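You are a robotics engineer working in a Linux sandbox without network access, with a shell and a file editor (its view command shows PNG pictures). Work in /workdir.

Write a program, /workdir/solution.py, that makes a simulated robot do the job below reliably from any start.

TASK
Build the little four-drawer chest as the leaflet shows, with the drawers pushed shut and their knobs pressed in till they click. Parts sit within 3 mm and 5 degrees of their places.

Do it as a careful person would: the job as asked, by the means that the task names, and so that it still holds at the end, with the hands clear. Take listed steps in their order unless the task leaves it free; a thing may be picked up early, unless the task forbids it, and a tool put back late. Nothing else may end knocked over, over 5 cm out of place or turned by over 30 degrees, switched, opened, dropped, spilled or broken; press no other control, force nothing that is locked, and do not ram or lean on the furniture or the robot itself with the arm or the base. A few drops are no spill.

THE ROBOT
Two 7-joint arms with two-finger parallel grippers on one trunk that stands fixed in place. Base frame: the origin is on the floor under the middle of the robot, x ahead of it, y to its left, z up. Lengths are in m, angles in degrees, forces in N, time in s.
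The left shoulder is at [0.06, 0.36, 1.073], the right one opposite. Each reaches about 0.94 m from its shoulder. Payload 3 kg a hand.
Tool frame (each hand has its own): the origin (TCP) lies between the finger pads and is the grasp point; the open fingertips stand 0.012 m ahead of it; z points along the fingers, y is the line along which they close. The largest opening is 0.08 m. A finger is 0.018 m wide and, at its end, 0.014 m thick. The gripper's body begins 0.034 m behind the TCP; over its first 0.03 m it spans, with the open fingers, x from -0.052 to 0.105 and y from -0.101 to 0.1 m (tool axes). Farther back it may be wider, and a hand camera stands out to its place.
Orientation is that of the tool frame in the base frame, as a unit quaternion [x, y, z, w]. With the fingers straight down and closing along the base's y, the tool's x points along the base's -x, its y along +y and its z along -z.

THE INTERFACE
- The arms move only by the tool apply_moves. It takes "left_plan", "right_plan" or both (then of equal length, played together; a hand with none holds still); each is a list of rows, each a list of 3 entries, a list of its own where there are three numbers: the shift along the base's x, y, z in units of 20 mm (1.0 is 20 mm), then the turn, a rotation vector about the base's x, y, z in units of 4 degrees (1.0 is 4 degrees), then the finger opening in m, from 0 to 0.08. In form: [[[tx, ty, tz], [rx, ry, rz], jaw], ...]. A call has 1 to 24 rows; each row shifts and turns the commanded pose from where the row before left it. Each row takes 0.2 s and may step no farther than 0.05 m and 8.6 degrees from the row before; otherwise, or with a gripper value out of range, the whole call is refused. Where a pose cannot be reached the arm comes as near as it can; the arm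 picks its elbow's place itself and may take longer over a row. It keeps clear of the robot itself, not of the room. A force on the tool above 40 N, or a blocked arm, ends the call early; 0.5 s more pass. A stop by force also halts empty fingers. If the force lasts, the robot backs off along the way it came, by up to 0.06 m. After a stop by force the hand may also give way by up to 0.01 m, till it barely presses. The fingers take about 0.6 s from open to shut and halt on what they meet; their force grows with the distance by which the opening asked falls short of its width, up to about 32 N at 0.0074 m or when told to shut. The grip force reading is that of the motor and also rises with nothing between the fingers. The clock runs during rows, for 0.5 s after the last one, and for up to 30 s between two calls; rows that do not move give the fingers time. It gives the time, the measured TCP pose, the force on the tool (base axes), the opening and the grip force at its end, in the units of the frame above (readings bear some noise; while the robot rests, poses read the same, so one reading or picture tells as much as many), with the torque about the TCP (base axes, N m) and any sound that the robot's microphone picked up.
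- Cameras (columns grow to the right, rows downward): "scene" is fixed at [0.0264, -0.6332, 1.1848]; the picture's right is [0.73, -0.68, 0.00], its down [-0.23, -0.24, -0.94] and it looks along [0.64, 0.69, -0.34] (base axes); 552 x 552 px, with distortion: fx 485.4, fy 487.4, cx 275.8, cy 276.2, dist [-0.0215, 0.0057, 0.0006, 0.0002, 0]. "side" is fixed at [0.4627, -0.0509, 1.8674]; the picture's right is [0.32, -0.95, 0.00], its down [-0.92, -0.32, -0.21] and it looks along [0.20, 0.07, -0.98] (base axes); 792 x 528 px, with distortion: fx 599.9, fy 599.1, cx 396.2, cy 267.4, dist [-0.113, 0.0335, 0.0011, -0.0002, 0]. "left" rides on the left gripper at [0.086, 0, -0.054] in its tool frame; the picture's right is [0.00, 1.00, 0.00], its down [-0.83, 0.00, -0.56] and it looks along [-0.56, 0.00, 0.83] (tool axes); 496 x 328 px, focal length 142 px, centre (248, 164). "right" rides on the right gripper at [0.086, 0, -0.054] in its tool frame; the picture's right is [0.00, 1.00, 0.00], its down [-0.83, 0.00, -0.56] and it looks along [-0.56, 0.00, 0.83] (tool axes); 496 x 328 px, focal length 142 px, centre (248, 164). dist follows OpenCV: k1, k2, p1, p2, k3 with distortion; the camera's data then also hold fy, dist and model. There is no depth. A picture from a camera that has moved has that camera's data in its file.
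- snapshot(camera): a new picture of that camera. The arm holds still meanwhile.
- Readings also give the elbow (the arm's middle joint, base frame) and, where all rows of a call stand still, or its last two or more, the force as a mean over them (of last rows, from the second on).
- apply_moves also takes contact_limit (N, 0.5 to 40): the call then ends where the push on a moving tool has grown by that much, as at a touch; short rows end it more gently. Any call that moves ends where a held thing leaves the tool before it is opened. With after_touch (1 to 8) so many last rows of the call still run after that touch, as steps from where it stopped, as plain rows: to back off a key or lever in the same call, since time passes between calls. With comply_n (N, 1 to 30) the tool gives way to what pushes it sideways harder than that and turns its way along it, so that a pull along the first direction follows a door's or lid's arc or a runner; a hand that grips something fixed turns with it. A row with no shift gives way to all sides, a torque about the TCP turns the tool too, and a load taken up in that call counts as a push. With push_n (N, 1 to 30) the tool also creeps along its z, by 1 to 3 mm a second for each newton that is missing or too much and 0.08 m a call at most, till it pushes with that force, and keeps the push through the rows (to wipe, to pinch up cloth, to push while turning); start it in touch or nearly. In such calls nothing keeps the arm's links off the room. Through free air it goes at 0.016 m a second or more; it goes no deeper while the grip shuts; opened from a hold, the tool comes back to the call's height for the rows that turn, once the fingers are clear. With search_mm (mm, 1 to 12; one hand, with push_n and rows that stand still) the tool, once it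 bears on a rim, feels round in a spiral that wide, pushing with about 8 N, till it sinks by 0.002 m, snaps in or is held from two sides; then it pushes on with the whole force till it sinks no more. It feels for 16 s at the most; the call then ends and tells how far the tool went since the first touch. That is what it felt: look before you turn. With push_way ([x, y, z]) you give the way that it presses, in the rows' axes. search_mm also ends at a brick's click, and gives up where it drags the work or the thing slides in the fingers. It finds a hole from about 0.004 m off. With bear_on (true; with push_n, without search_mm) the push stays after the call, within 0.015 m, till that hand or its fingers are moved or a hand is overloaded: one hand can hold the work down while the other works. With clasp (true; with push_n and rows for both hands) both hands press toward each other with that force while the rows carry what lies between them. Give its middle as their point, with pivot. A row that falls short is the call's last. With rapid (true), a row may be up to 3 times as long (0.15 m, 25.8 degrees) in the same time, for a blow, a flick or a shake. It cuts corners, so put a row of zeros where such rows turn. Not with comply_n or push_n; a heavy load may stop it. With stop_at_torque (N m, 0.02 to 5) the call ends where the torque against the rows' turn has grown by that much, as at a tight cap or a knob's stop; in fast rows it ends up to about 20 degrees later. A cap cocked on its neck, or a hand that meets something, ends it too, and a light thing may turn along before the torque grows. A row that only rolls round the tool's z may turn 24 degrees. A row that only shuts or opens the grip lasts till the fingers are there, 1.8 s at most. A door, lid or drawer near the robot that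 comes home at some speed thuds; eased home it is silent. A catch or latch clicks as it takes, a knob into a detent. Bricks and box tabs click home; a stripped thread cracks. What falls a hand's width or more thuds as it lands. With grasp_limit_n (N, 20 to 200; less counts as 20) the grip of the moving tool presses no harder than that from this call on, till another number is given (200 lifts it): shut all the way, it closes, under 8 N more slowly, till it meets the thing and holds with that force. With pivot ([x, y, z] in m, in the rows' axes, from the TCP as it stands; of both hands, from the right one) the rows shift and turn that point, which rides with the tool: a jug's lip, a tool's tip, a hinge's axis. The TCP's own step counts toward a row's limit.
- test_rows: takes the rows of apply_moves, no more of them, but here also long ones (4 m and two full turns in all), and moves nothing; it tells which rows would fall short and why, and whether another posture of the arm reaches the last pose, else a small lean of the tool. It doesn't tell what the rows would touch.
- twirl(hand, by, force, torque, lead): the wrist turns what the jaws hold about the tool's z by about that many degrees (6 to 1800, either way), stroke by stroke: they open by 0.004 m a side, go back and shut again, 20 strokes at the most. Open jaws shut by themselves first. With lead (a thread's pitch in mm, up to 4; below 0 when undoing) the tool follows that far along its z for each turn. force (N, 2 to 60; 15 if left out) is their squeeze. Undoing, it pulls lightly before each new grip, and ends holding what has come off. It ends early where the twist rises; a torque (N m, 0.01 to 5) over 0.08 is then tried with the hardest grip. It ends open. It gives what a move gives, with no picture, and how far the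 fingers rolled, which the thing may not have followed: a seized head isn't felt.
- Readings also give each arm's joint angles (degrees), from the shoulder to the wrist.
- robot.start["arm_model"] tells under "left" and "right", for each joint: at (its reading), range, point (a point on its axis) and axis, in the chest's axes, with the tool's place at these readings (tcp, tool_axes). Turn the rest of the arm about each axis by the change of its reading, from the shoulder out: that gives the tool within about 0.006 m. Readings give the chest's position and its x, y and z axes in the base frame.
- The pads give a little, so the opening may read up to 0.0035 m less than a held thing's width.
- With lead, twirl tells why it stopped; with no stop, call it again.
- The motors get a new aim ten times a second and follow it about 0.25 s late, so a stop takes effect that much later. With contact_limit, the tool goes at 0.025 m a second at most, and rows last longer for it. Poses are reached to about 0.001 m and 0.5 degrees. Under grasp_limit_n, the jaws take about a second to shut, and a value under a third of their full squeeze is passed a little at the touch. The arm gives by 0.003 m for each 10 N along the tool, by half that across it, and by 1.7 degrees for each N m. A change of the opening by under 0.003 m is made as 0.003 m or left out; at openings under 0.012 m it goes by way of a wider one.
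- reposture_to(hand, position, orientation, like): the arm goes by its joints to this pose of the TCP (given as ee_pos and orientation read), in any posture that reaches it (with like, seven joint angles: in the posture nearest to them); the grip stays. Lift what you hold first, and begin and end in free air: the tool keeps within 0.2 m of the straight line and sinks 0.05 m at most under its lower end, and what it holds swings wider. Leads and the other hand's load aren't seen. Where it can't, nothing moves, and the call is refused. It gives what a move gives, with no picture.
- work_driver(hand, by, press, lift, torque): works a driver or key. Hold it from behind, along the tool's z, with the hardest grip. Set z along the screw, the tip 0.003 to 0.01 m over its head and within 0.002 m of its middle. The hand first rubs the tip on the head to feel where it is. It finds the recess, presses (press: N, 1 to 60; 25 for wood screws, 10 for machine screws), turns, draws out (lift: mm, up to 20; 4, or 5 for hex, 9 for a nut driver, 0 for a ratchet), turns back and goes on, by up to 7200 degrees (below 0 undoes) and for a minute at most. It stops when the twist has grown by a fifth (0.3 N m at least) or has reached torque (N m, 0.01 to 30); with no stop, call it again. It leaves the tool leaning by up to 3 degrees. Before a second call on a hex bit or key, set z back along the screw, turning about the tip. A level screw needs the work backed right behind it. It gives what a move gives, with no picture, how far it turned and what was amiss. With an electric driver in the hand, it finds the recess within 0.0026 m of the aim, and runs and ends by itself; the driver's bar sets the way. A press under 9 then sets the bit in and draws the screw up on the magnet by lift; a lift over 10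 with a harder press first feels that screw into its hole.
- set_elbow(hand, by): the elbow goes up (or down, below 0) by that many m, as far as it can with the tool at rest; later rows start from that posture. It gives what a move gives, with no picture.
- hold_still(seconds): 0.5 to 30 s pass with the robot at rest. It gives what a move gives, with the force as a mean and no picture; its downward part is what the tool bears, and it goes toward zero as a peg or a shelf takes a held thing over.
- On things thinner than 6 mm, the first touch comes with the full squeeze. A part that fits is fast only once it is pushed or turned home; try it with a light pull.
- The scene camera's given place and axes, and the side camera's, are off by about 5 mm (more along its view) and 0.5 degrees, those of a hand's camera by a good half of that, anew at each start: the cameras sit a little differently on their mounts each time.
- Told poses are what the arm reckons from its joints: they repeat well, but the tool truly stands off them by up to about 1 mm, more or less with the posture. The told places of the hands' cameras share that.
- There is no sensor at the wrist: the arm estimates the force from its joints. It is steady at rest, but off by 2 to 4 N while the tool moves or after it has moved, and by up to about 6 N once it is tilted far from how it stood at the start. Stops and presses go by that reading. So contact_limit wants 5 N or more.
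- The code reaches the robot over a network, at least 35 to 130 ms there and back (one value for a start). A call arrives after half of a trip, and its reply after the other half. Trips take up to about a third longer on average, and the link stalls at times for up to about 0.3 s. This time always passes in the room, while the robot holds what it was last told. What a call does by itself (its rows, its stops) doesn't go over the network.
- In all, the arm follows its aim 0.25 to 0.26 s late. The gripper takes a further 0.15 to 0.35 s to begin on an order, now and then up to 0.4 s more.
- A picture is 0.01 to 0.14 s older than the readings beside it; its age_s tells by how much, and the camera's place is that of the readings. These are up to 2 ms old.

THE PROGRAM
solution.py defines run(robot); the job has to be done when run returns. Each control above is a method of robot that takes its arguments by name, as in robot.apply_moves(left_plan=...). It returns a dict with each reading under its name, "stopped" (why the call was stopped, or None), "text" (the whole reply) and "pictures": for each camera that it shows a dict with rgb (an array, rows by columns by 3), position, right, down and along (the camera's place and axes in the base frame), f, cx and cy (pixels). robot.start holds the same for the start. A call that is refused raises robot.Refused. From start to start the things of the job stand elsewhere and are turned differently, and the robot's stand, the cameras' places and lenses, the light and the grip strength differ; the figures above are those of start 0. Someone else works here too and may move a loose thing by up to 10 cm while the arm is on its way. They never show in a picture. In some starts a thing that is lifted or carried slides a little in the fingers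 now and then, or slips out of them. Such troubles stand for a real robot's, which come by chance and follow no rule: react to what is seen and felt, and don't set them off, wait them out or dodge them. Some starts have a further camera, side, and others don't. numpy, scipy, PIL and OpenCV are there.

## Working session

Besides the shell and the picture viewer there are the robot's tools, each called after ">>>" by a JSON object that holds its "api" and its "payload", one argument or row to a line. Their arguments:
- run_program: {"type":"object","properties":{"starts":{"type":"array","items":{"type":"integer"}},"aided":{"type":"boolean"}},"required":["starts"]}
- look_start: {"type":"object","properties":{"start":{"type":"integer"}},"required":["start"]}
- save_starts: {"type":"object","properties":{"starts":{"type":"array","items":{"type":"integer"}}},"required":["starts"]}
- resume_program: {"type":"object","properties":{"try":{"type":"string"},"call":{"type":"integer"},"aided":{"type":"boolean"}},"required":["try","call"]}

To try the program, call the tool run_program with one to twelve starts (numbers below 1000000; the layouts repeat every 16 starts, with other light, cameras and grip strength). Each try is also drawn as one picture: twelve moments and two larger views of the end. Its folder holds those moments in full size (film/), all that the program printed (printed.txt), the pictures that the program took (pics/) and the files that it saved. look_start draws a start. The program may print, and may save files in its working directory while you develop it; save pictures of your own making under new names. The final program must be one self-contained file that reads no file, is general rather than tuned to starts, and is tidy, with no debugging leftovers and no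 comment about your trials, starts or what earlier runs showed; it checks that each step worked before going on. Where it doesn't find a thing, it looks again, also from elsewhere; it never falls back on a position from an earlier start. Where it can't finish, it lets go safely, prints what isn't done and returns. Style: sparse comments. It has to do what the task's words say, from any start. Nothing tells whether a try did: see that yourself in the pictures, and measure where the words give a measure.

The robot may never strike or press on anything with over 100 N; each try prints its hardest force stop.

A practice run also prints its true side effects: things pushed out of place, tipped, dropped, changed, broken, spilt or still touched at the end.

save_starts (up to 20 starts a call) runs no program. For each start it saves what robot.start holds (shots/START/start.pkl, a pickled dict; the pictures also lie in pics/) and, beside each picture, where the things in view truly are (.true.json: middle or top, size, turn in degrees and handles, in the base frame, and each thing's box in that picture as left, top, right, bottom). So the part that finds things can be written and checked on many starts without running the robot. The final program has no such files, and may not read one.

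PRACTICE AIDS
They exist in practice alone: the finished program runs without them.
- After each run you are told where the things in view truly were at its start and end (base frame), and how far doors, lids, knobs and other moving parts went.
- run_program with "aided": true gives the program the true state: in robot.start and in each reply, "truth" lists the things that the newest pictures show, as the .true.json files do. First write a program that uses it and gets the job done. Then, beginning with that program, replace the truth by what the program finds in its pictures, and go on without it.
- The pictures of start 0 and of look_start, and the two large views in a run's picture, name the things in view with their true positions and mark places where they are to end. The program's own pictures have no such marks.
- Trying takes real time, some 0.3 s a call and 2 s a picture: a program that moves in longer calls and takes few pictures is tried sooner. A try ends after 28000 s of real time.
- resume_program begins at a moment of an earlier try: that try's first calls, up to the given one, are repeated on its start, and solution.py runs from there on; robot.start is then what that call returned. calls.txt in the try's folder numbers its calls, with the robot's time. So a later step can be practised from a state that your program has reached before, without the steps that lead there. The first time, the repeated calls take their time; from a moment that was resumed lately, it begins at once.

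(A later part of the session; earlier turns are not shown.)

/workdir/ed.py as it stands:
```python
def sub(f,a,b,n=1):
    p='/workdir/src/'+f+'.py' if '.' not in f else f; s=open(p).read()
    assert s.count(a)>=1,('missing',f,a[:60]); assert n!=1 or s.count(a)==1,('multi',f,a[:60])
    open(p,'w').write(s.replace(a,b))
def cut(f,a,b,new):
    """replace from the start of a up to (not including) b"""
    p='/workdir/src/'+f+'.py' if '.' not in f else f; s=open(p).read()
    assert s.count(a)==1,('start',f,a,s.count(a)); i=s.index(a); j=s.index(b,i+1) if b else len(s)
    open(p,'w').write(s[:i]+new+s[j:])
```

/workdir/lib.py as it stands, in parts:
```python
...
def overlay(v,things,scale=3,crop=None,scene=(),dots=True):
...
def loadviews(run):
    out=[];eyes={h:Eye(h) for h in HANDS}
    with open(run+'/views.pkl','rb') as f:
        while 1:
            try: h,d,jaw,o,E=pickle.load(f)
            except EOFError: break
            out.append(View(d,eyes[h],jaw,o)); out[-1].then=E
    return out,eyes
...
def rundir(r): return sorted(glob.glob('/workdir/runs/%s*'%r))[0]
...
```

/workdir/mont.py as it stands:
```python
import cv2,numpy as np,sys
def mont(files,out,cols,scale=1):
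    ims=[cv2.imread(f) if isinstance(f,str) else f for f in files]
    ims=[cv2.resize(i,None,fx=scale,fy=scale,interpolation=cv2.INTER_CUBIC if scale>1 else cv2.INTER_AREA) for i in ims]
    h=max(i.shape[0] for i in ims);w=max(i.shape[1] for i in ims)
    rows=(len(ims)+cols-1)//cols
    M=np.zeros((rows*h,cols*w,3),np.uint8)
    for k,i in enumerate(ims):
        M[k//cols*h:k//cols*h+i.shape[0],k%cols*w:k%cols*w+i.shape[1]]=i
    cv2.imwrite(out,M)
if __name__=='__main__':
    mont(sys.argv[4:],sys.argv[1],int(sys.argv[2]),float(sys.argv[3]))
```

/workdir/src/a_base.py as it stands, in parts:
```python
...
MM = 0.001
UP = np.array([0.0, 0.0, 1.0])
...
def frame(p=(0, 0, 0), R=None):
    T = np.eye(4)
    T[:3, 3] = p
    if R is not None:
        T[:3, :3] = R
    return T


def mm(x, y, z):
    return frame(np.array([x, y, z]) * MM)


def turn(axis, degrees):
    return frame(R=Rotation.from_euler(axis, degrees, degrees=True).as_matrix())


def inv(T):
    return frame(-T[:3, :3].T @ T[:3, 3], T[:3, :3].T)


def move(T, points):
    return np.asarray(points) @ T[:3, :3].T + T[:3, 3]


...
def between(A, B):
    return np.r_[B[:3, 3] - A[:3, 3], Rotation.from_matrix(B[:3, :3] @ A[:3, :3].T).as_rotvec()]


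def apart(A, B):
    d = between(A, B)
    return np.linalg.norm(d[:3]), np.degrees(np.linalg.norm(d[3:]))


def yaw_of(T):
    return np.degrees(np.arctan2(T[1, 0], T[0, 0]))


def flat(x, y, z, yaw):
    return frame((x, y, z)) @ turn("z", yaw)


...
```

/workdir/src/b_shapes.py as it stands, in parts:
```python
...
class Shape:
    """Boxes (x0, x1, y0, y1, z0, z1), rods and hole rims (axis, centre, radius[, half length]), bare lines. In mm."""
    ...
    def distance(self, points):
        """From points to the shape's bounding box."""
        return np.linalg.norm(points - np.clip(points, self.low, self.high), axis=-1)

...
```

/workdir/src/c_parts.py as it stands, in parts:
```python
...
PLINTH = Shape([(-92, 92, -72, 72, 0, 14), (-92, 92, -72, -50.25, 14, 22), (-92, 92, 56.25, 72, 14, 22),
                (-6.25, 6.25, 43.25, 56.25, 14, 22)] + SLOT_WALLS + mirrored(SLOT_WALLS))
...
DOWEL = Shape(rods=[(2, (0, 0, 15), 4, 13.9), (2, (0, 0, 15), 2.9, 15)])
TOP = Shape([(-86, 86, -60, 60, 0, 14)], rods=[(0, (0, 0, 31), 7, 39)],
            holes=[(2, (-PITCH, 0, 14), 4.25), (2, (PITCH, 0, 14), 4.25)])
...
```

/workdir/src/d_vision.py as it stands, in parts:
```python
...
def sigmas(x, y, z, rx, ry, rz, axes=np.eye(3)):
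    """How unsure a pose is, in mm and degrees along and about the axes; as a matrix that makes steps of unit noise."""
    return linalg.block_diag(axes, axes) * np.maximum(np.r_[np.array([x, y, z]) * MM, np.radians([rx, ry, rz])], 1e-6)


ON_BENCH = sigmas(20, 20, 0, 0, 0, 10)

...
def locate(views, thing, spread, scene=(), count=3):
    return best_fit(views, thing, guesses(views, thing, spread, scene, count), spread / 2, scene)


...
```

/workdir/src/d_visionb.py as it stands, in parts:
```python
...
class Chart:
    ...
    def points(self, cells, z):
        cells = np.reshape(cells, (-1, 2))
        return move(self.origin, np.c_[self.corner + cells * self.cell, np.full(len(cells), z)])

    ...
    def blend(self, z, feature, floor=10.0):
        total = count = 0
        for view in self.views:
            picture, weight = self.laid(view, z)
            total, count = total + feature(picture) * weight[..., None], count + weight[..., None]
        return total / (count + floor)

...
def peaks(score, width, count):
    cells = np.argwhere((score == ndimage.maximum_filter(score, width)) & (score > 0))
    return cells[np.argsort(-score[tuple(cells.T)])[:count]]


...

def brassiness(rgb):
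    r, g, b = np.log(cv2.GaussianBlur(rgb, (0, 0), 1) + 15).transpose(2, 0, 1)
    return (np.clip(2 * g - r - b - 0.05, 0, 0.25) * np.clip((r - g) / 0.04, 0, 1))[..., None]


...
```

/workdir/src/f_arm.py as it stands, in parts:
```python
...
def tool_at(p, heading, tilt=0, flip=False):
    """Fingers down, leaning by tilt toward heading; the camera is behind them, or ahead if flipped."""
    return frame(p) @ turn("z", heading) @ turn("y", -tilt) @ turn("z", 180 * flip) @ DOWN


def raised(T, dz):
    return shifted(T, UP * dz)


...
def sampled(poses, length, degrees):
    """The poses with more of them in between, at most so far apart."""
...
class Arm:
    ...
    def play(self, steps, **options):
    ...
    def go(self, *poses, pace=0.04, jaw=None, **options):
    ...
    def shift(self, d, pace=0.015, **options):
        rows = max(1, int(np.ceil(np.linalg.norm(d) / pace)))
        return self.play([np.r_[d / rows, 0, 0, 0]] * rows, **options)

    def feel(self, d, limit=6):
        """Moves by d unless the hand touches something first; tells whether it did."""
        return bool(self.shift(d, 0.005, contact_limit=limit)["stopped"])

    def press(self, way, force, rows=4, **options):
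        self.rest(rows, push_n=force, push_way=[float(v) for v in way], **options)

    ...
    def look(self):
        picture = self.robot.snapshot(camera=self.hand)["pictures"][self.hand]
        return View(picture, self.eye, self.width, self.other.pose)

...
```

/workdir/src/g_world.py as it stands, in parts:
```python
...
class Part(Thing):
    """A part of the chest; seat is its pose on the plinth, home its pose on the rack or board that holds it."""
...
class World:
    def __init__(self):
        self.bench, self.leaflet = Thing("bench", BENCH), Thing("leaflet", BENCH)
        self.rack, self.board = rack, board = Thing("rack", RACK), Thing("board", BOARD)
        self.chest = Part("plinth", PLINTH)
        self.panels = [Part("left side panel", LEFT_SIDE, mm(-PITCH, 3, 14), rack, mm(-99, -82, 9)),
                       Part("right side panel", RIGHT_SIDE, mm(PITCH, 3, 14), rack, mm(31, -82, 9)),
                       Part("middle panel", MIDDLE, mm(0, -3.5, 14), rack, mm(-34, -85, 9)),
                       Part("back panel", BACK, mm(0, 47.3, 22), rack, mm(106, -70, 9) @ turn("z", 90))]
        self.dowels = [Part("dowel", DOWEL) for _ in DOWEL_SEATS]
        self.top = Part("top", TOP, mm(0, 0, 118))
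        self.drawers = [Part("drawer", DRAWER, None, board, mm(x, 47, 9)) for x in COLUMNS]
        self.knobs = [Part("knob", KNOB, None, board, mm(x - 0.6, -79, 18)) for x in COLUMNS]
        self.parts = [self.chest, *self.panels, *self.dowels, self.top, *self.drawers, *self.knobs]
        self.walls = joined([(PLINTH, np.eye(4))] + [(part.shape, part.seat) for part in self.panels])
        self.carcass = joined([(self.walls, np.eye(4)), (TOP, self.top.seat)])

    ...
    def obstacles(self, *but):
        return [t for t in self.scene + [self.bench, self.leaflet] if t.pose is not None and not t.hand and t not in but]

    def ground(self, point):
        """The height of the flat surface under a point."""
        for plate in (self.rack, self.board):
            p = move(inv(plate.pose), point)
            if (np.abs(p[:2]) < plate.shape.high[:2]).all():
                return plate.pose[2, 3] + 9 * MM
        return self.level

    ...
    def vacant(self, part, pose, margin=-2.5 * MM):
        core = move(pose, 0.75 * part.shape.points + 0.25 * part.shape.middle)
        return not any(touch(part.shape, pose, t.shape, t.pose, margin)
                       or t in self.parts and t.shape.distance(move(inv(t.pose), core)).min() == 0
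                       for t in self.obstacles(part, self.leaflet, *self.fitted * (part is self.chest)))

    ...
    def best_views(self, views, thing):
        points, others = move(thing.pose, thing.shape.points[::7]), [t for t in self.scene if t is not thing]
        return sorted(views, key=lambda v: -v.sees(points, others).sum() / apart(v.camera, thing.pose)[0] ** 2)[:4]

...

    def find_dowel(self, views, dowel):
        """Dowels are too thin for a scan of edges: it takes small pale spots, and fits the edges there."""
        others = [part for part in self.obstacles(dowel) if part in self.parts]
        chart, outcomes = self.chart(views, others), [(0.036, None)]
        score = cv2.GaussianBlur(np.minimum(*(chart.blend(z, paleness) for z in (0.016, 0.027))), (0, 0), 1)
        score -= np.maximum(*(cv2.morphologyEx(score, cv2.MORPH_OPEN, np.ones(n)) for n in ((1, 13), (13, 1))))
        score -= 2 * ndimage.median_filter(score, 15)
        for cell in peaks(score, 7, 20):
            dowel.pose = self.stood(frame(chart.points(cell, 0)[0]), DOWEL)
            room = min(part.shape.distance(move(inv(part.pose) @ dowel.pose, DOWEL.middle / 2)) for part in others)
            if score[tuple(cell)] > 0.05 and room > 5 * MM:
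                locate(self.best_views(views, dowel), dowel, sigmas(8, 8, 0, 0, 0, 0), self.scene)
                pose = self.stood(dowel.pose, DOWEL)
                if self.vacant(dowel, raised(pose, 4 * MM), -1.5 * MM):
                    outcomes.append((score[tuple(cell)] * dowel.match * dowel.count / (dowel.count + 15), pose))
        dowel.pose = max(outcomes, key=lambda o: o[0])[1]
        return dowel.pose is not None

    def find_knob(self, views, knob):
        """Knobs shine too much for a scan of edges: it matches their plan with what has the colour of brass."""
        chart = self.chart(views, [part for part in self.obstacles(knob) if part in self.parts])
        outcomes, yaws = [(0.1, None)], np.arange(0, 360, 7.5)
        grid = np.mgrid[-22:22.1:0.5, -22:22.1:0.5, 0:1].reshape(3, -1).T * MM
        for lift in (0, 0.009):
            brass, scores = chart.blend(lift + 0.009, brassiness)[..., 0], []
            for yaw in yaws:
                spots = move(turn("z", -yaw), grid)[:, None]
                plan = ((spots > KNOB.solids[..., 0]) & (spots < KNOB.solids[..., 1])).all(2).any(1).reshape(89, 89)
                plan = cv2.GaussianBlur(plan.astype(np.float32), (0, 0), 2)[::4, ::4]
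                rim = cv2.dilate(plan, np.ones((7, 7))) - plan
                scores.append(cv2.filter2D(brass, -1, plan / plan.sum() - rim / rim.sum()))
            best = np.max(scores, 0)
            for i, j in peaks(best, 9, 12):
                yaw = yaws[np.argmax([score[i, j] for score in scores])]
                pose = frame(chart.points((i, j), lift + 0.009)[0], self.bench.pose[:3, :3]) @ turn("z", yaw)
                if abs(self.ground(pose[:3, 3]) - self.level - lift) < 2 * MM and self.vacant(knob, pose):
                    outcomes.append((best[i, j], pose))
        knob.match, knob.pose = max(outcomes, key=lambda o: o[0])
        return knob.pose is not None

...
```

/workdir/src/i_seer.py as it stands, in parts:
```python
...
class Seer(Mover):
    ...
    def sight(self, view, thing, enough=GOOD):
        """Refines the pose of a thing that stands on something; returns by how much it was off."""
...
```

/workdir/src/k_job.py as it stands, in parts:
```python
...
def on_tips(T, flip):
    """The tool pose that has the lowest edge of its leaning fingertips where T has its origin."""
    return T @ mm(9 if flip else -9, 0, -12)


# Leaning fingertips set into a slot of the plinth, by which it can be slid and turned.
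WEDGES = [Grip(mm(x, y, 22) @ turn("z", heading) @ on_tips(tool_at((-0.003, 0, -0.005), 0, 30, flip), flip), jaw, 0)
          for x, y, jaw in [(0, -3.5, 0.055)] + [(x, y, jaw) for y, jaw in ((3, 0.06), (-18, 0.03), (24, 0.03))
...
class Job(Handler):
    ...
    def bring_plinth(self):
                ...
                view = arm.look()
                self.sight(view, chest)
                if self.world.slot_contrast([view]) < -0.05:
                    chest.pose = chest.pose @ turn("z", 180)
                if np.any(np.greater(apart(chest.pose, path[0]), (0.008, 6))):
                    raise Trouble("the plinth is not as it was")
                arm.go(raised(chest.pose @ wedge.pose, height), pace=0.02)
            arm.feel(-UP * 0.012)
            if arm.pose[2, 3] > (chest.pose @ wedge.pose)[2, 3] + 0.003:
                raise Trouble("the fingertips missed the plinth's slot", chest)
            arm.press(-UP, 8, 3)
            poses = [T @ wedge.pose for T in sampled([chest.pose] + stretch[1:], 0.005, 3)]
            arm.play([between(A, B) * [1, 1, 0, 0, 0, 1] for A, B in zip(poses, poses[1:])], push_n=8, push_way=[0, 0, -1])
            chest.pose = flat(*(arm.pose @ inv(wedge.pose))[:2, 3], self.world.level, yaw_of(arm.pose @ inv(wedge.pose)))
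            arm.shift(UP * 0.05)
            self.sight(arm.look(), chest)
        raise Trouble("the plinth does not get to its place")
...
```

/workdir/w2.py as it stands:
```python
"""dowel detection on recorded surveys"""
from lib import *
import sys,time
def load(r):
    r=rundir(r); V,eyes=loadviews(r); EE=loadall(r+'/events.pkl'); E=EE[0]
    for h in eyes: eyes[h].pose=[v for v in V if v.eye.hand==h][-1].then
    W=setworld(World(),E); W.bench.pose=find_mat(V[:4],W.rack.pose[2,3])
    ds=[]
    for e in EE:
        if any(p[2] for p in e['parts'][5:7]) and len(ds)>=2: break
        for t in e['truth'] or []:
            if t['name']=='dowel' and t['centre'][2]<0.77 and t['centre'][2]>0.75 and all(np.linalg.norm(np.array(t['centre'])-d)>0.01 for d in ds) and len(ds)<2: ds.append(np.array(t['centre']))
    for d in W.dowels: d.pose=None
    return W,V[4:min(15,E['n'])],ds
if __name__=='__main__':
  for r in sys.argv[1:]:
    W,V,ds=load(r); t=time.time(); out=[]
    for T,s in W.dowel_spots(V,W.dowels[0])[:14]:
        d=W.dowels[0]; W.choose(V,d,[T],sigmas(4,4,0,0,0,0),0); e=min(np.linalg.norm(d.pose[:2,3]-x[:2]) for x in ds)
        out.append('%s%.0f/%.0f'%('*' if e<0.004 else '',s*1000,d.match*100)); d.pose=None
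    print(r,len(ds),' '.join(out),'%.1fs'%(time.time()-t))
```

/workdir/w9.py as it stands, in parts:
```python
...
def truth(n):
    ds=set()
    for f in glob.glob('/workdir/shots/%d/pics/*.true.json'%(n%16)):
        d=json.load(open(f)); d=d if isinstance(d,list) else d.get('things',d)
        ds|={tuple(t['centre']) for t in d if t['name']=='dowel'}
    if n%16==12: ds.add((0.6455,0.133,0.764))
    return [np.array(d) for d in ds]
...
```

```bash
cd /workdir && grep "^\(79\|8[0-3]\|93\|94\|123\)\.[0-9] " runs/030_start17*/trace.txt | cut -c1-420; echo; grep -h "p.*8.*stopped" runs/0[23]*/trace.txt | grep -c .; python3 tv.py 030_start20 196 262 | cut -c1-120 | head -60
```

```text
80.1 r apply n3 {'contact_limit': 6} [ 629.1 -444.6  772.4] r[179.9 -30.1 117.6] F[ 0.6 -0.6  1.9] w0.0551 stopped in row 3 (right hand): the force on the tool changed by as much as was asked; the commanded pose now lies on the row's line, as far along as the tool got @e[34, -38, 125] q[2, 44, -18, 101, 39, 65, 23]
81.3 r apply n3 {'push_n': 8, 'push_way': [-0.0, -0.0, -1.0]} [ 628.9 -444.6  772.1] r[-179.9  -30.2  117.6] F[ 0.8 -1.2  8.2] w0.0551  @e[34, -38, 124] q[2, 44, -18, 101, 39, 65, 23]
82.2 r apply n24 {'push_n': 8, 'push_way': [0, 0, -1]} [ 629.5 -444.5  772.1] r[-180.   -30.2  118.5] F[-0.7 -1.3  4.1] w0.0551 stopped in row 2 (right hand): the force on the tool passed its limit at 40 N (the readings are from after the stop); the commanded pose is now the measured one @e[34, -38, 124] q[2, 44, -18, 101, 38, 65, 22]
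83.6 r apply n4  [ 628.7 -444.9  821.9] r[-179.9  -30.1  118.4] F[ 0.6  0.7 -1. ] w0.0551  @e[32, -38, 127] q[3, 38, -20, 102, 36, 69, 25]
93.7 r apply n24 {'push_n': 8, 'push_way': [0, 0, -1]} [ 600.7 -403.9  773.3] r[179.9 -29.9 122. ] F[-0.3 -0.8  0.3] w0.0551 stopped in row 14 (right hand): the force on the tool passed its limit at 40 N (the readings are from after the stop); the commanded pose is now the measured one @e[32, -36, 127] q[5, 39, -16, 109, 38, 61, 21]
94.4 r apply n4  [ 600.7 -404.   773. ] r[179.9 -29.7 122. ] F[-0.5 -0.5  1. ] w0.0551 stopped in row 1 (right hand): the force on the tool passed its limit at 40 N (the readings are from after the stop); the commanded pose is now the measured one @e[32, -36, 127] q[5, 39, -16, 109, 38, 61, 21]
123.8 r apply n24 {'push_n': 8, 'push_way': [0, 0, -1]} [ 599.6 -401.5  774.9] r[179.6 -29.9 133.7] F[ 0.6  0.9 -0.1] w0.0555 stopped in row 7 (right hand): the force on the tool passed its limit at 40 N (the readings are from after the stop); the commanded pose is now the measured one @e[33, -36, 126] q[4, 40, -15, 107, 31, 63, 16]

576
# TROUBLE the right slipped out of the fingers
#S v36 right m0.96 [633.9 227.9 748.4] r[-89.7] T[0.1 1.1 0.6]
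#S v37 right m0.91 [633.8 227.8 748.3] r[-89.7] T[0.2 1.2 0.7]
222.2 l n8 {cl: 6} [633.7 228.1 838.9] r[179.9 0 -179.7] F[-1.5 2 0.7] w324 
#H v38 right m0.90 off [-0.1 0.4 -0.3] r[-0.1] T[0.1 1.4 0.9]
#S v38 plinth m0.81 [673.1 10.3 739.3] r[-90.2] T[-0.1 0.7 0.7]
#H v39 right m0.90 off [-0.1 0.4 -0.3] r[-0.1] T[0.2 0.6 0.1]
#S v39 plinth m0.78 [672.8 10.6 739.3] r[-90.3] T[0.2 0.4 0.7]
235.7 l n1 [675.6 -62.8 859.6] r[175.1 -1.4 -179.9] F[-1.9 2.1 -2] w120 
237.1 l n3 {cl: 5} [675.5 -63.1 851.5] r[175.2 -1.5 179.9] F[-0.5 0.4 -2] w120 TOUCH3
239.8 l n11 {p: 6} [678.8 -58.3 848.9] r[179.4 0.1 179.7] F[-0.5 0.4 2.9] w120 
241.0 l n3 {p: 12} [680.2 -57.9 847.9] r[179.5 0.2 179.7] F[1.8 3.2 10.4] w120 
#H v40 right m0.70 off [-0.1 0.4 0.6] r[0.2 -0 -0] T[-1.9 1.1 -0.6]
#S v40 plinth m0.78 [672.9 10.5 739.5] r[-90.1] T[0.1 0.5 0.5]
#H v41 right m0.64 off [-0 0 -0.1] r[-0.4 -0 -0] T[-2.9 1.1 0.9]
#S v41 plinth m0.74 [672.5 9.7 739.2] r[-90.3] T[0.5 0.3 0.8]
#H v42 right m0.71 off [-0.1 -0.1 0] r[-0.3 -0 -0] T[-2.6 0.9 0.4]
#S v42 plinth m0.78 [672.8 9.9 739.6] r[-90.3] T[0.2 0.1 0.4]
245.3 l n1 [675.6 -63.8 860.8] r[175 -1 -180] F[-1.4 2.3 -1.7] w120 
246.5 l n3 {cl: 5} [675.2 -63.9 854.8] r[175 -1.1 -179.9] F[-0.2 1.2 -2.2] w120 TOUCH3
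249.3 l n11 {p: 6} [678.4 -59.3 847.4] r[179.4 0.2 179.8] F[-2.7 4.6 5] w120 
250.5 l n3 {p: 12} [678.5 -59.2 847.4] r[179.5 0.2 179.8] F[-4.7 5.4 11.3] w120 
#H v43 right m0.60 off [0 0.2 0.1] r[-0.3 0 -0] T[-3.4 1.4 0.4]
#S v43 plinth m0.78 [672.7 10.2 739.6] r[-90.1] T[0.3 0.8 0.4]
#H v44 right m0.68 off [-0 0 0.3] r[-0.1 -0 -0] T[-3.2 1.3 0.5]
#S v44 plinth m0.80 [672.5 8.2 739.3] r[-90.2] T[0.5 0.8 0.7]
#H v45 right m0.65 off [-0.1 -0.1 0.3] r[-0.4 -0 -0] T[-2.6 1.2 1]
#S v45 plinth m0.78 [672.4 7.8 739.2] r[-90.3] T[0.6 1.2 0.8]
254.9 l n1 [674.1 -64.8 859.8] r[174.8 -0.9 -179.7] F[-1.2 3 -1.9] w120 
256.1 l n3 {cl: 5} [674.4 -64.9 855.1] r[174.8 -0.9 -179.7] F[-1.7 2.2 -0.4] w120 TOUCH3
258.9 l n11 {p: 6} [676.8 -60.6 847.7] r[180 0 179.8] F[-0.8 2.5 3.4] w120 
260.1 l n3 {p: 12} [677.1 -61.1 847.5] r[179.8 0.2 179.8] F[-1.6 4.2 10.5] w120 
#H v46 right m0.66 off [-0.1 -2.6 1.1] r[-1.6 0 -0] T[-1.3 0.6 -0.3]
#S v46 plinth m0.78 [672.2 6.8 739.4] r[-90.1] T[0.8 0.2 0.6]
# TROUBLE the right does not go into its seat
```

```bash
cd /workdir && grep -c "passed its limit at 40" runs/02[5-9]*/trace.txt runs/03*/trace.txt | tr '\n' ' '; echo; grep -h "passed its limit at 40" runs/02[5-9]*/trace.txt runs/030_start2*/trace.txt | cut -c1-150; ls runs/030_start17*/ runs/030_start17*/film; python3 - <<'E'
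import sys; sys.path.insert(0,'/workdir')
from lib import *
r=rundir('030_start17'); V,_=loadviews(r)
ims=[overlay(V[i],[],1.3) for i in (16,19,26,38)]
cv2.imwrite('/tmp/a.png',np.vstack([np.hstack(ims[:2]),np.hstack(ims[2:])]))
E
```

```text
runs/025_start0/trace.txt:0 runs/026_start0/trace.txt:0 runs/026_start12/trace.txt:0 runs/026_start2/trace.txt:0 runs/026_start7/trace.txt:1 runs/027_start12/trace.txt:0 runs/027_start14/trace.txt:0 runs/027_start2/trace.txt:0 runs/027_start5/trace.txt:0 runs/027_start7/trace.txt:0 runs/027_start9/trace.txt:0 runs/028_start5/trace.txt:0 runs/030_start17/trace.txt:14 runs/030_start19/trace.txt:0 runs/030_start20/trace.txt:0 runs/030_start22/trace.txt:2 runs/030_start24/trace.txt:0 runs/030_start26/trace.txt:0 
306.5 r apply n12  [ 817.1 -485.   899. ] r[-177.6    9.8 -153.4] F[-0.3  1.1 -0.6] w0.0800 stopped in row 7 (right hand): the force on the tool passe
105.8 l apply n3 {'push_n': 8, 'push_way': [-0.0, -0.0, -1.0]} [680.3  66.2 773.3] r[179.6  30.2  88.3] F[-0.2 -0.6  2.3] w0.0550 stopped in row 3 (le
106.5 l apply n2 {'push_n': 8, 'push_way': [0, 0, -1]} [681.   64.9 771.7] r[179.6  30.2  88.3] F[-0.2 -0.3  0.3] w0.0550 stopped in row 1 (left hand)
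runs/030_start17/:
calls.txt
events.pkl
film
film.png
pics
printed.txt
solution.py
trace.txt
troubles.pkl
views.pkl

runs/030_start17/film:
00_0s.png
01_24s.png
02_57s.png
03_89s.png
04_112s.png
05_139s.png
06_187s.png
07_234s.png
08_294s.png
09_364s.png
10_473s.png
11_564s.png
```

View /tmp/a.png

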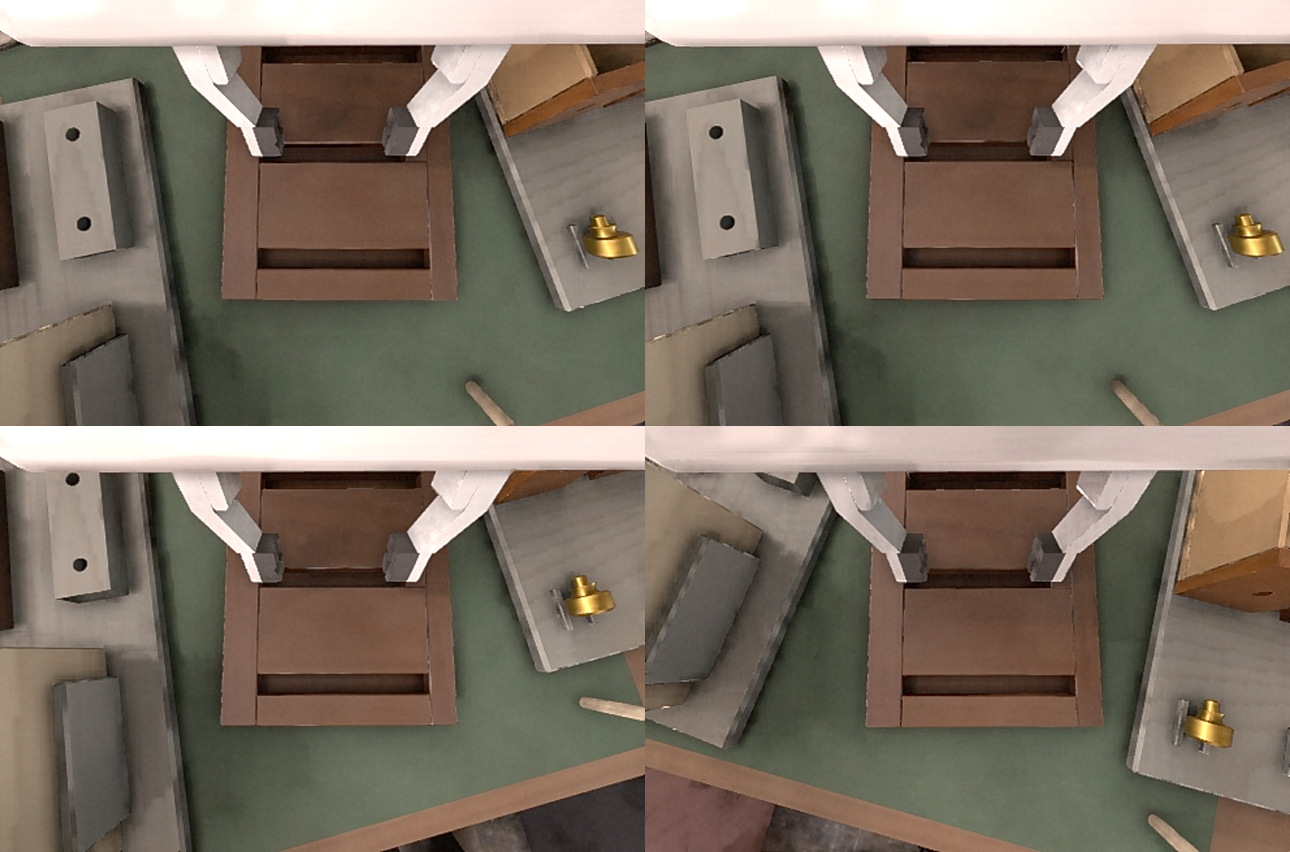

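```bash
cd /workdir && cat build.py; cat devlib.py | head -50; grep -n " 7[0-9]\.[0-9]" runs/030_start17/calls.txt | cut -c1-100 | head
```

```text
import glob,sys
if len(sys.argv)>1:
    s=''.join(open(f).read() for f in sorted(glob.glob('/workdir/src/[a-z]_*.py')))+open('/workdir/devlib.py').read()+'\n'+open(sys.argv[1]).read()
else:
    s=''.join(open(f).read() for f in sorted(glob.glob('/workdir/src/[a-z]_*.py')))
compile(s,'solution.py','exec')
open('/workdir/solution.py','w').write(s)

import pickle
np.set_printoptions(suppress=True,linewidth=200)
def show(T):
    return '%s r%s'%(np.round(T[:3,3]*1000,1),np.round(Rotation.from_matrix(T[:3,:3]).as_euler('xyz',degrees=True),1))
def truth_things(truth):
    out=[]
    for t in [t for t in truth if 'foot_top_z' in t]:
        x,y,z=t['centre']; T=flat(x,y,t['foot_top_z'][0],t['yaw']); n=t['name']
        m={'chest plinth':(PLINTH,mm(0,0,0)),'left side panel':(LEFT_SIDE,mm(-3,0,0)),'right side panel':(RIGHT_SIDE,mm(3,0,0)),'middle panel':(MIDDLE,mm(0,0,0)),'back panel':(BACK,mm(0,0,0)),'dowel':(DOWEL,mm(0,0,0)),'chest top':(TOP,mm(0,0,0)),'small drawer':(DRAWER,mm(0,0,0)),'drawer knob':(KNOB,mm(0,0,10))}
        if n in m: out.append(Thing(n,m[n][0],T@m[n][1]))
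    return out
def tr(arm,name):
    return [(t['centre'],t['yaw'],t['tilt']) for t in arm.state['truth'] if t['name']==name]
def say(arm,tag,r=None):
    extra='' if r is None else ' | '.join(l for l in r['text'].split('\n') if not l.startswith(('left_','right_','chest','time_s','left joints','right joints')))
    print(tag,show(arm.pose),'F',arm.force,'M',arm.reading('torque'),'w',arm.width,extra)
_call=Arm.call
def _traced(self,control,**a):
    r=_call(self,control,**a)
    extra=' | '.join(l for l in r['text'].split('\n') if not l.startswith(('left_','right_','chest','time_s','left joints','right joints','stops so far')))
    opts={k:v for k,v in a.items() if not k.endswith('_plan') and k not in('like','orientation','position')}
    n=len(a.get(self.hand+'_plan',[]))
    with open('trace.txt','a') as f: f.write('%.1f %s %s n%d %s %s F%s w%.4f %s @e%s q%s\n'%(r['time_s'],self.hand[0],control[:5],n,opts or '',show(self.pose),self.force,self.width,extra[:200],np.round(self.reading('elbow')*100).astype(int).tolist(),np.round(np.degrees(self.joints)).astype(int).tolist()))
    return r
Arm.call=_traced
_LOG=[]
_View=View.__init__
def _logged(self,picture,eye,jaw,other_tool=None):
    _View(self,picture,eye,jaw,other_tool)
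    d={k:(np.asarray(v,np.uint8) if k=='rgb' else v) for k,v in picture.items()}
    with open('views.pkl','ab') as f: pickle.dump((eye.hand,d,jaw,other_tool,eye.pose),f)
View.__init__=_logged
74:74 71.9 s test_rows
75:75 71.9 s test_rows
76:76 72.0 s test_rows
77:77 75.9 s apply_moves
78:78 76.0 s snapshot
79:79 77.9 s apply_moves
80:80 78.0 s snapshot
81:81 78.8 s apply_moves
```

```bash
cd /workdir && cat > x1.py <<'E'
def loadall(f):
    out=[]
    with open(f,'rb') as fh:
        while 1:
            try: out.append(pickle.load(fh))
            except EOFError: return out
def run(robot):
    job=Job(robot); W=job.world; e=loadall('/workdir/runs/030_start17/events.pkl')[1]; arm=job.arms[1]
    W.rack.pose,W.board.pose=e['rack'],e['board']; chest=W.chest; chest.pose=e['after']; arm.eye.pose=e['eye']; W.bench.pose=flat(0,0,chest.pose[2,3],0)
    for jaw,tilt,force in [(55,30,8),(44,30,8),(55,38,8),(55,22,8),(55,30,5),(36,30,8),(55,30,8),(44,30,8)]:
        pose=mm(0,-3.5,22)@on_tips(tool_at((-0.003*(45-tilt)/15,0,-0.005),0,tilt,True),True)
        if arm.pose[:3,0]@(chest.pose@pose)[:3,0]<0: pose=mm(0,-3.5,22)@turn('z',180)@on_tips(tool_at((-0.003*(45-tilt)/15,0,-0.005),0,tilt,True),True)
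        res=[]
        for d in (mm(0,0,0)@turn('z',14),mm(0,0,0)@turn('z',-14)):
            arm.go(raised(chest.pose@pose,0.02),jaw=jaw*MM); job.sight(arm.look(),chest); arm.go(raised(chest.pose@pose,0.008),pace=0.02)
            arm.feel(-UP*0.012); arm.press(-UP,force,3); depth=(arm.pose@inv(pose))[2,3]-0.74
            P=[T@pose for T in sampled([chest.pose,chest.pose@d,chest.pose@mm(0,10,0),chest.pose@d@mm(10,0,0),chest.pose@d],0.005,3)]
            r=arm.play([between(A,B)*[1,1,0,0,0,1] for A,B in zip(P,P[1:])],push_n=force,push_way=[0,0,-1])
            res.append('%.1f %s'%(depth*1e3,(r['stopped'] or 'ok')[:18]))
            X=arm.pose@inv(pose); chest.pose=flat(*X[:2,3],W.level,yaw_of(X)); b=chest.pose
            arm.shift(UP*0.03); job.sight(arm.look(),chest); res[-1]+=' lag %.0f %.0f'%(apart(b,chest.pose)[0]*1e3,apart(b,chest.pose)[1])
        print(jaw,tilt,force,res)
E
python3 build.py x1.py
```

```text
(no output)
```

>>> {"api": "resume_program", "payload": {
  "try": "030_start17",
  "call": 81
}}

```text
start 17: the program ran to its end; ended at 224 s after 128 calls; force stops 4, the hardest at 40 N; side effects: none; picture: runs/031_start17/film.png
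truly, at the start (base frame, m): chest plinth middle [0.624, -0.445, 0.751], turned 118.0 degrees; left side panel middle [0.82, -0.095, 0.801], turned -140.0 degrees; right side panel middle [0.725, -0.175, 0.801], turned -140.0 degrees; middle panel middle [0.77, -0.133, 0.801], turned -140.0 degrees; back panel middle [0.673, -0.234, 0.797], turned -50.0 degrees; dowel middle [0.725, -0.261, 0.764], turned -18.0 degrees; dowel middle [0.468, -0.349, 0.755], turned 77.0 degrees; chest top middle [0.88, -0.256, 0.768], turned -140.0 degrees; small drawer middle [0.538, -0.567, 0.771], turned -135.0 degrees; small drawer middle [0.487, -0.619, 0.771], turned -135.0 degrees; small drawer middle [0.435, -0.67, 0.771], turned -135.0 degrees; small drawer middle [0.384, -0.722, 0.771], turned -135.0 degrees; drawer knob middle [0.45, -0.478, 0.758], turned -135.0 degrees; drawer knob middle [0.398, -0.529, 0.758], turned -135.0 degrees; drawer knob middle [0.347, -0.581, 0.758], turned -135.0 degrees; drawer knob middle [0.295, -0.633, 0.758], turned -135.0 degrees
truly, at the end (base frame, m): chest plinth middle [0.618, -0.411, 0.751], turned 103.0 degrees; left side panel middle [0.82, -0.095, 0.801], turned -140.0 degrees; right side panel middle [0.725, -0.175, 0.801], turned -140.0 degrees; middle panel middle [0.77, -0.133, 0.801], turned -140.0 degrees; back panel middle [0.673, -0.234, 0.797], turned -50.0 degrees; dowel middle [0.725, -0.261, 0.764], turned -18.0 degrees; dowel middle [0.468, -0.349, 0.755], turned 77.0 degrees; chest top middle [0.88, -0.256, 0.768], turned -140.0 degrees; small drawer middle [0.538, -0.567, 0.771], turned -135.0 degrees; small drawer middle [0.487, -0.619, 0.771], turned -135.0 degrees; small drawer middle [0.435, -0.67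, 0.771], turned -135.0 degrees; small drawer middle [0.384, -0.722, 0.771], turned -135.0 degrees; drawer knob middle [0.45, -0.478, 0.758], turned -135.0 degrees; drawer knob middle [0.398, -0.529, 0.758], turned -135.0 degrees; drawer knob middle [0.347, -0.581, 0.758], turned -135.0 degrees; drawer knob middle [0.295, -0.633, 0.758], turned -135.0 degrees
55 30 8 ['0.4 stopped in row 17  lag 3 2', '0.2 ok lag 1 0']
44 30 8 ['0.4 ok lag 2 1', '0.1 ok lag 2 0']
55 38 8 ['-0.3 ok lag 1 0', '-0.8 ok lag 2 0']
55 22 8 ['1.5 ok lag 1 0', '1.1 ok lag 1 0']
55 30 5 ['0.2 ok lag 1 1', '0.2 stopped in row 8 ( lag 1 0']
36 30 8 ['0.3 ok lag 2 2', '0.4 ok lag 1 0']
55 30 8 ['0.3 ok lag 2 1', '0.1 stopped in row 9 ( lag 1 1']
44 30 8 ['0.0 stopped in row 4 ( lag 1 2', '0.2 ok lag 1 0']
```

```bash
cd /workdir && grep " 119\.4 " runs/030_start17/calls.txt; python3 - <<'E'
s=open('/workdir/x1.py').read()
s=s.replace("loadall('/workdir/runs/030_start17/events.pkl')[1]","[e for e in loadall('/workdir/runs/030_start17/events.pkl') if e['n']==26][0]")
s=s.replace("[(55,30,8),(44,30,8),(55,38,8),(55,22,8),(55,30,5),(36,30,8),(55,30,8),(44,30,8)]","[(55,38,8),(55,22,8),(55,30,8),(55,36,8),(55,24,8),(55,38,8),(55,22,8),(50,38,8),(50,22,8),(55,42,8)]")
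s=s.replace("(mm(0,0,0)@turn('z',14),mm(0,0,0)@turn('z',-14))","(turn('z',30),turn('z',-30))")
s=s.replace("[chest.pose,chest.pose@d,chest.pose@mm(0,10,0),chest.pose@d@mm(10,0,0),chest.pose@d]","[chest.pose,chest.pose@d,chest.pose@mm(0,3,0),chest.pose@d@mm(3,0,0),chest.pose@d]")
open('/workdir/x1.py','w').write(s)
E
python3 build.py x1.py
```

```text
127 119.4 s apply_moves
```

>>> {"api": "resume_program", "payload": {
  "try": "030_start17",
  "call": 127
}}

```text
start 17: the program ran to its end; ended at 365 s after 177 calls; force stops 11, the hardest at 40 N; side effects: none; picture: runs/032_start17/film.png
truly, at the start (base frame, m): chest plinth middle [0.624, -0.445, 0.751], turned 118.0 degrees; left side panel middle [0.82, -0.095, 0.801], turned -140.0 degrees; right side panel middle [0.725, -0.175, 0.801], turned -140.0 degrees; middle panel middle [0.77, -0.133, 0.801], turned -140.0 degrees; back panel middle [0.673, -0.234, 0.797], turned -50.0 degrees; dowel middle [0.725, -0.261, 0.764], turned -18.0 degrees; dowel middle [0.468, -0.349, 0.755], turned 77.0 degrees; chest top middle [0.88, -0.256, 0.768], turned -140.0 degrees; small drawer middle [0.538, -0.567, 0.771], turned -135.0 degrees; small drawer middle [0.487, -0.619, 0.771], turned -135.0 degrees; small drawer middle [0.435, -0.67, 0.771], turned -135.0 degrees; small drawer middle [0.384, -0.722, 0.771], turned -135.0 degrees; drawer knob middle [0.45, -0.478, 0.758], turned -135.0 degrees; drawer knob middle [0.398, -0.529, 0.758], turned -135.0 degrees; drawer knob middle [0.347, -0.581, 0.758], turned -135.0 degrees; drawer knob middle [0.295, -0.633, 0.758], turned -135.0 degrees
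truly, at the end (base frame, m): chest plinth middle [0.583, -0.4, 0.751], turned 143.0 degrees; left side panel middle [0.82, -0.095, 0.801], turned -140.0 degrees; right side panel middle [0.725, -0.175, 0.801], turned -140.0 degrees; middle panel middle [0.77, -0.133, 0.801], turned -140.0 degrees; back panel middle [0.673, -0.234, 0.797], turned -50.0 degrees; dowel middle [0.725, -0.261, 0.764], turned -18.0 degrees; dowel middle [0.399, -0.422, 0.755], turned 77.0 degrees; chest top middle [0.88, -0.256, 0.768], turned -140.0 degrees; small drawer middle [0.538, -0.567, 0.771], turned -135.0 degrees; small drawer middle [0.487, -0.619, 0.771], turned -135.0 degrees; small drawer middle [0.435, -0.67, 0.771], turned -135.0 degrees; small drawer middle [0.384, -0.722, 0.771], turned -135.0 degrees; drawer knob middle [0.45, -0.478, 0.758], turned -135.0 degrees; drawer knob middle [0.398, -0.529, 0.758], turned -135.0 degrees; drawer knob middle [0.347, -0.581, 0.758], turned -135.0 degrees; drawer knob middle [0.295, -0.633, 0.758], turned -135.0 degrees
55 38 8 ['0.1 ok lag 1 0', '-1.1 ok lag 2 0']
55 22 8 ['1.1 ok lag 1 0', '1.2 ok lag 1 0']
55 30 8 ['0.0 stopped in row 2 ( lag 1 1', '0.2 stopped in row 24  lag 1 3']
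55 36 8 ['0.3 stopped in row 2 ( lag 2 1', '-0.7 stopped in row 24  lag 2 3']
55 24 8 ['0.9 ok lag 0 1', '0.8 ok lag 0 0']
55 38 8 ['-0.6 ok lag 1 0', '-0.7 stopped in row 2 ( lag 1 0']
55 22 8 ['1.0 ok lag 1 1', '1.2 ok lag 1 0']
50 38 8 ['-0.9 ok lag 1 1', '-0.8 ok lag 1 0']
50 22 8 ['1.3 ok lag 1 0', '1.1 ok lag 1 0']
55 42 8 ['-1.0 ok lag 1 0', '-1.1 ok lag 1 0']
```

```bash
cd /workdir && cat ed.py && cp -r src src_030 && cat > e1.py <<'E'
from ed import *
K,J,I,G,C,V,VB='k_job','j_handler','i_seer','g_world','c_parts','d_vision','d_visionb'
sub(K,"on_tips(tool_at((-0.003, 0, -0.005), 0, 30, flip), flip)","on_tips(tool_at((-0.0045, 0, -0.004), 0, 22, flip), flip)")
sub(K,"(chest.pose @ wedge.pose)[2, 3] + 0.003:","(chest.pose @ wedge.pose)[2, 3] + 0.006:")
# dowel finder
sub(VB,'''def brassiness(''','''def glint(rgb):
    red = np.log(cv2.GaussianBlur(rgb[..., 0], (0, 0), 0.7) + 15)
    disc = cv2.getStructuringElement(cv2.MORPH_ELLIPSE, (7, 7))
    return np.clip(cv2.morphologyEx(red, cv2.MORPH_TOPHAT, disc), 0, 0.7)[..., None]


def brassiness(''')
cut(G,"    def find_dowel(","    def find_knob(",'''    def find_dowel(self, views, dowel):
        """Dowels are too thin for a scan of edges: it takes pale spots with a bright top, and fits the edges there."""
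        others = [part for part in self.obstacles(dowel) if part in self.parts]
        chart, outcomes = self.chart(views, others), [(0.07, None)]
        for lift in (0, 0.009):
            body = np.minimum(*(chart.blend(lift + z, paleness) for z in (0.018, 0.028)))
            score = cv2.GaussianBlur(np.sqrt(body * chart.blend(lift + 0.03, glint)), (0, 0), 1)
            score -= np.maximum(*(cv2.morphologyEx(score, cv2.MORPH_OPEN, np.ones(n)) for n in ((1, 13), (13, 1))))
            score -= 2 * ndimage.median_filter(score, 15)
            for cell in peaks(score, 7, 20):
                dowel.pose = frame(chart.points(cell, lift)[0])
                room = min(part.shape.distance(move(inv(part.pose) @ dowel.pose, DOWEL.middle / 2)) for part in others)
                grounds = [self.ground(p) for p in move(dowel.pose, DOWEL.points[::6])]
                if score[tuple(cell)] > 0.09 and room > 5 * MM and np.abs(grounds - dowel.pose[2, 3]).min() < 2 * MM:
                    locate(self.best_views(views, dowel), dowel, sigmas(6, 6, 0, 0, 0, 0), self.scene)
                    worth = score[tuple(cell)] * dowel.match * dowel.count / (dowel.count + 15)
                    if self.vacant(dowel, raised(dowel.pose, 4 * MM), -1.5 * MM):
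                        outcomes.append((worth, dowel.pose))
        dowel.match, dowel.pose = max(outcomes, key=lambda o: o[0])
        return dowel.pose is not None

''')
sub(C,"TOP = Shape(","DOWEL_HOLE = Shape(holes=[(2, (0, 0, 14.1), 4.25)], wires=[((x, -35, 14.1), (x, 35, 14.1)) for x in (-6, 6)])\nTOP = Shape(")
sub(G,'''Part("plinth", PLINTH)''','''Part("plinth", PLINTH, np.eye(4))''')
sub(V,'''ON_BENCH = ''','''def hinged(spread, T):
    """The spread of a pose T that turns about its parent's origin instead of its own."""
    return np.vstack([spread[:3] + np.cross(spread[3:].T, T[:3, 3]).T, spread[3:]])


ON_BENCH = ''')
E
python3 e1.py && cat > w7.py <<'E'
"""dowel finding on recorded surveys: w7.py [runs]"""
from w9 import *
def one(r):
    W,V,_=load(r); ds=truth(int(r.split('start')[1])); s='%-12s'%r; t=time.time()
    for d in W.dowels:
        W.find_dowel(V,d)
        s+=' none' if d.pose is None else ' %.3f%s z%.0f'%(d.match,np.round(min((x[:2]-d.pose[:2,3] for x in ds),key=np.linalg.norm)*1e3,1),d.pose[2,3]*1e3)
    x=Part('dowel',DOWEL); W.parts.append(x); W.find_dowel(V,x)
    return s+'  false %.3f  %.1fs'%(x.match,(time.time()-t)/3)
if __name__=='__main__':
    runs=sys.argv[1:] or [r[5:] for r in sorted(glob.glob('runs/02[67]*')+glob.glob('runs/0[3-9]*')) if glob.glob(r+'/events.pkl')]
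    print('\n'.join(Pool(2).map(one,runs)))
E
sed -i 's/\[(0.07, None)\]/[(0.02, None)]/' src/g_world.py; python3 w7.py; sed -i 's/\[(0.02, None)\]/[(0.07, None)]/' src/g_world.py
```

```text
def sub(f,a,b,n=1):
    p='/workdir/src/'+f+'.py' if '.' not in f else f; s=open(p).read()
    assert s.count(a)>=1,('missing',f,a[:60]); assert n!=1 or s.count(a)==1,('multi',f,a[:60])
    open(p,'w').write(s.replace(a,b))
def cut(f,a,b,new):
    """replace from the start of a up to (not including) b"""
    p='/workdir/src/'+f+'.py' if '.' not in f else f; s=open(p).read()
    assert s.count(a)==1,('start',f,a,s.count(a)); i=s.index(a); j=s.index(b,i+1) if b else len(s)
    open(p,'w').write(s[:i]+new+s[j:])
026_start0   0.200[ 0.3 -1.1] z748 0.190[-0.8  0.2] z748  false 0.020  1.9s
026_start12  0.198[-0.8 -0.2] z740 0.156[ 0.6 -0.4] z749  false 0.045  1.8s
026_start2   0.207[-0.  -0.1] z739 0.192[0.4 0.5] z739  false 0.020  1.5s
026_start7   0.127[-0.6 -2. ] z749 0.106[ 0.5 -1.5] z740  false 0.020  1.4s
027_start12  0.174[-1.2  0.2] z740 0.127[-2.3 -3.3] z749  false 0.020  1.8s
027_start14  0.206[-0.6 -1.2] z739 0.190[-1.3 -1.9] z739  false 0.058  1.8s
027_start2   0.223[0.6 0.6] z740 0.191[0.1 0.1] z740  false 0.020  1.7s
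027_start5   0.252[-0.5 -0.5] z739 0.246[-0.2 -0.1] z739  false 0.050  1.7s
027_start7   0.152[-0.3 -1. ] z749 0.101[ 0.7 -1.3] z740  false 0.045  1.6s
027_start9   0.237[-0.1 -0.7] z740 0.167[-0.  -0.6] z749  false 0.055  1.8s
030_start17  0.258[-2.1 -0.7] z738 0.157[-1.8 -0.4] z747  false 0.020  1.4s
030_start19  0.180[-1.8  0.2] z748 0.169[-0.7  0.2] z739  false 0.020  1.6s
030_start20  0.233[ 0.9 -0. ] z740 0.147[0.6 1.6] z749  false 0.020  1.4s
030_start22  0.227[0.6 0.1] z739 0.145[0.  0.5] z748  false 0.072  1.6s
030_start24  0.210[0.3 0.5] z739 0.108[1.4 1.3] z748  false 0.020  1.6s
030_start26  0.226[-0.7 -0.8] z748 0.182[ 0.1 -1.6] z739  false 0.041  1.6s
```

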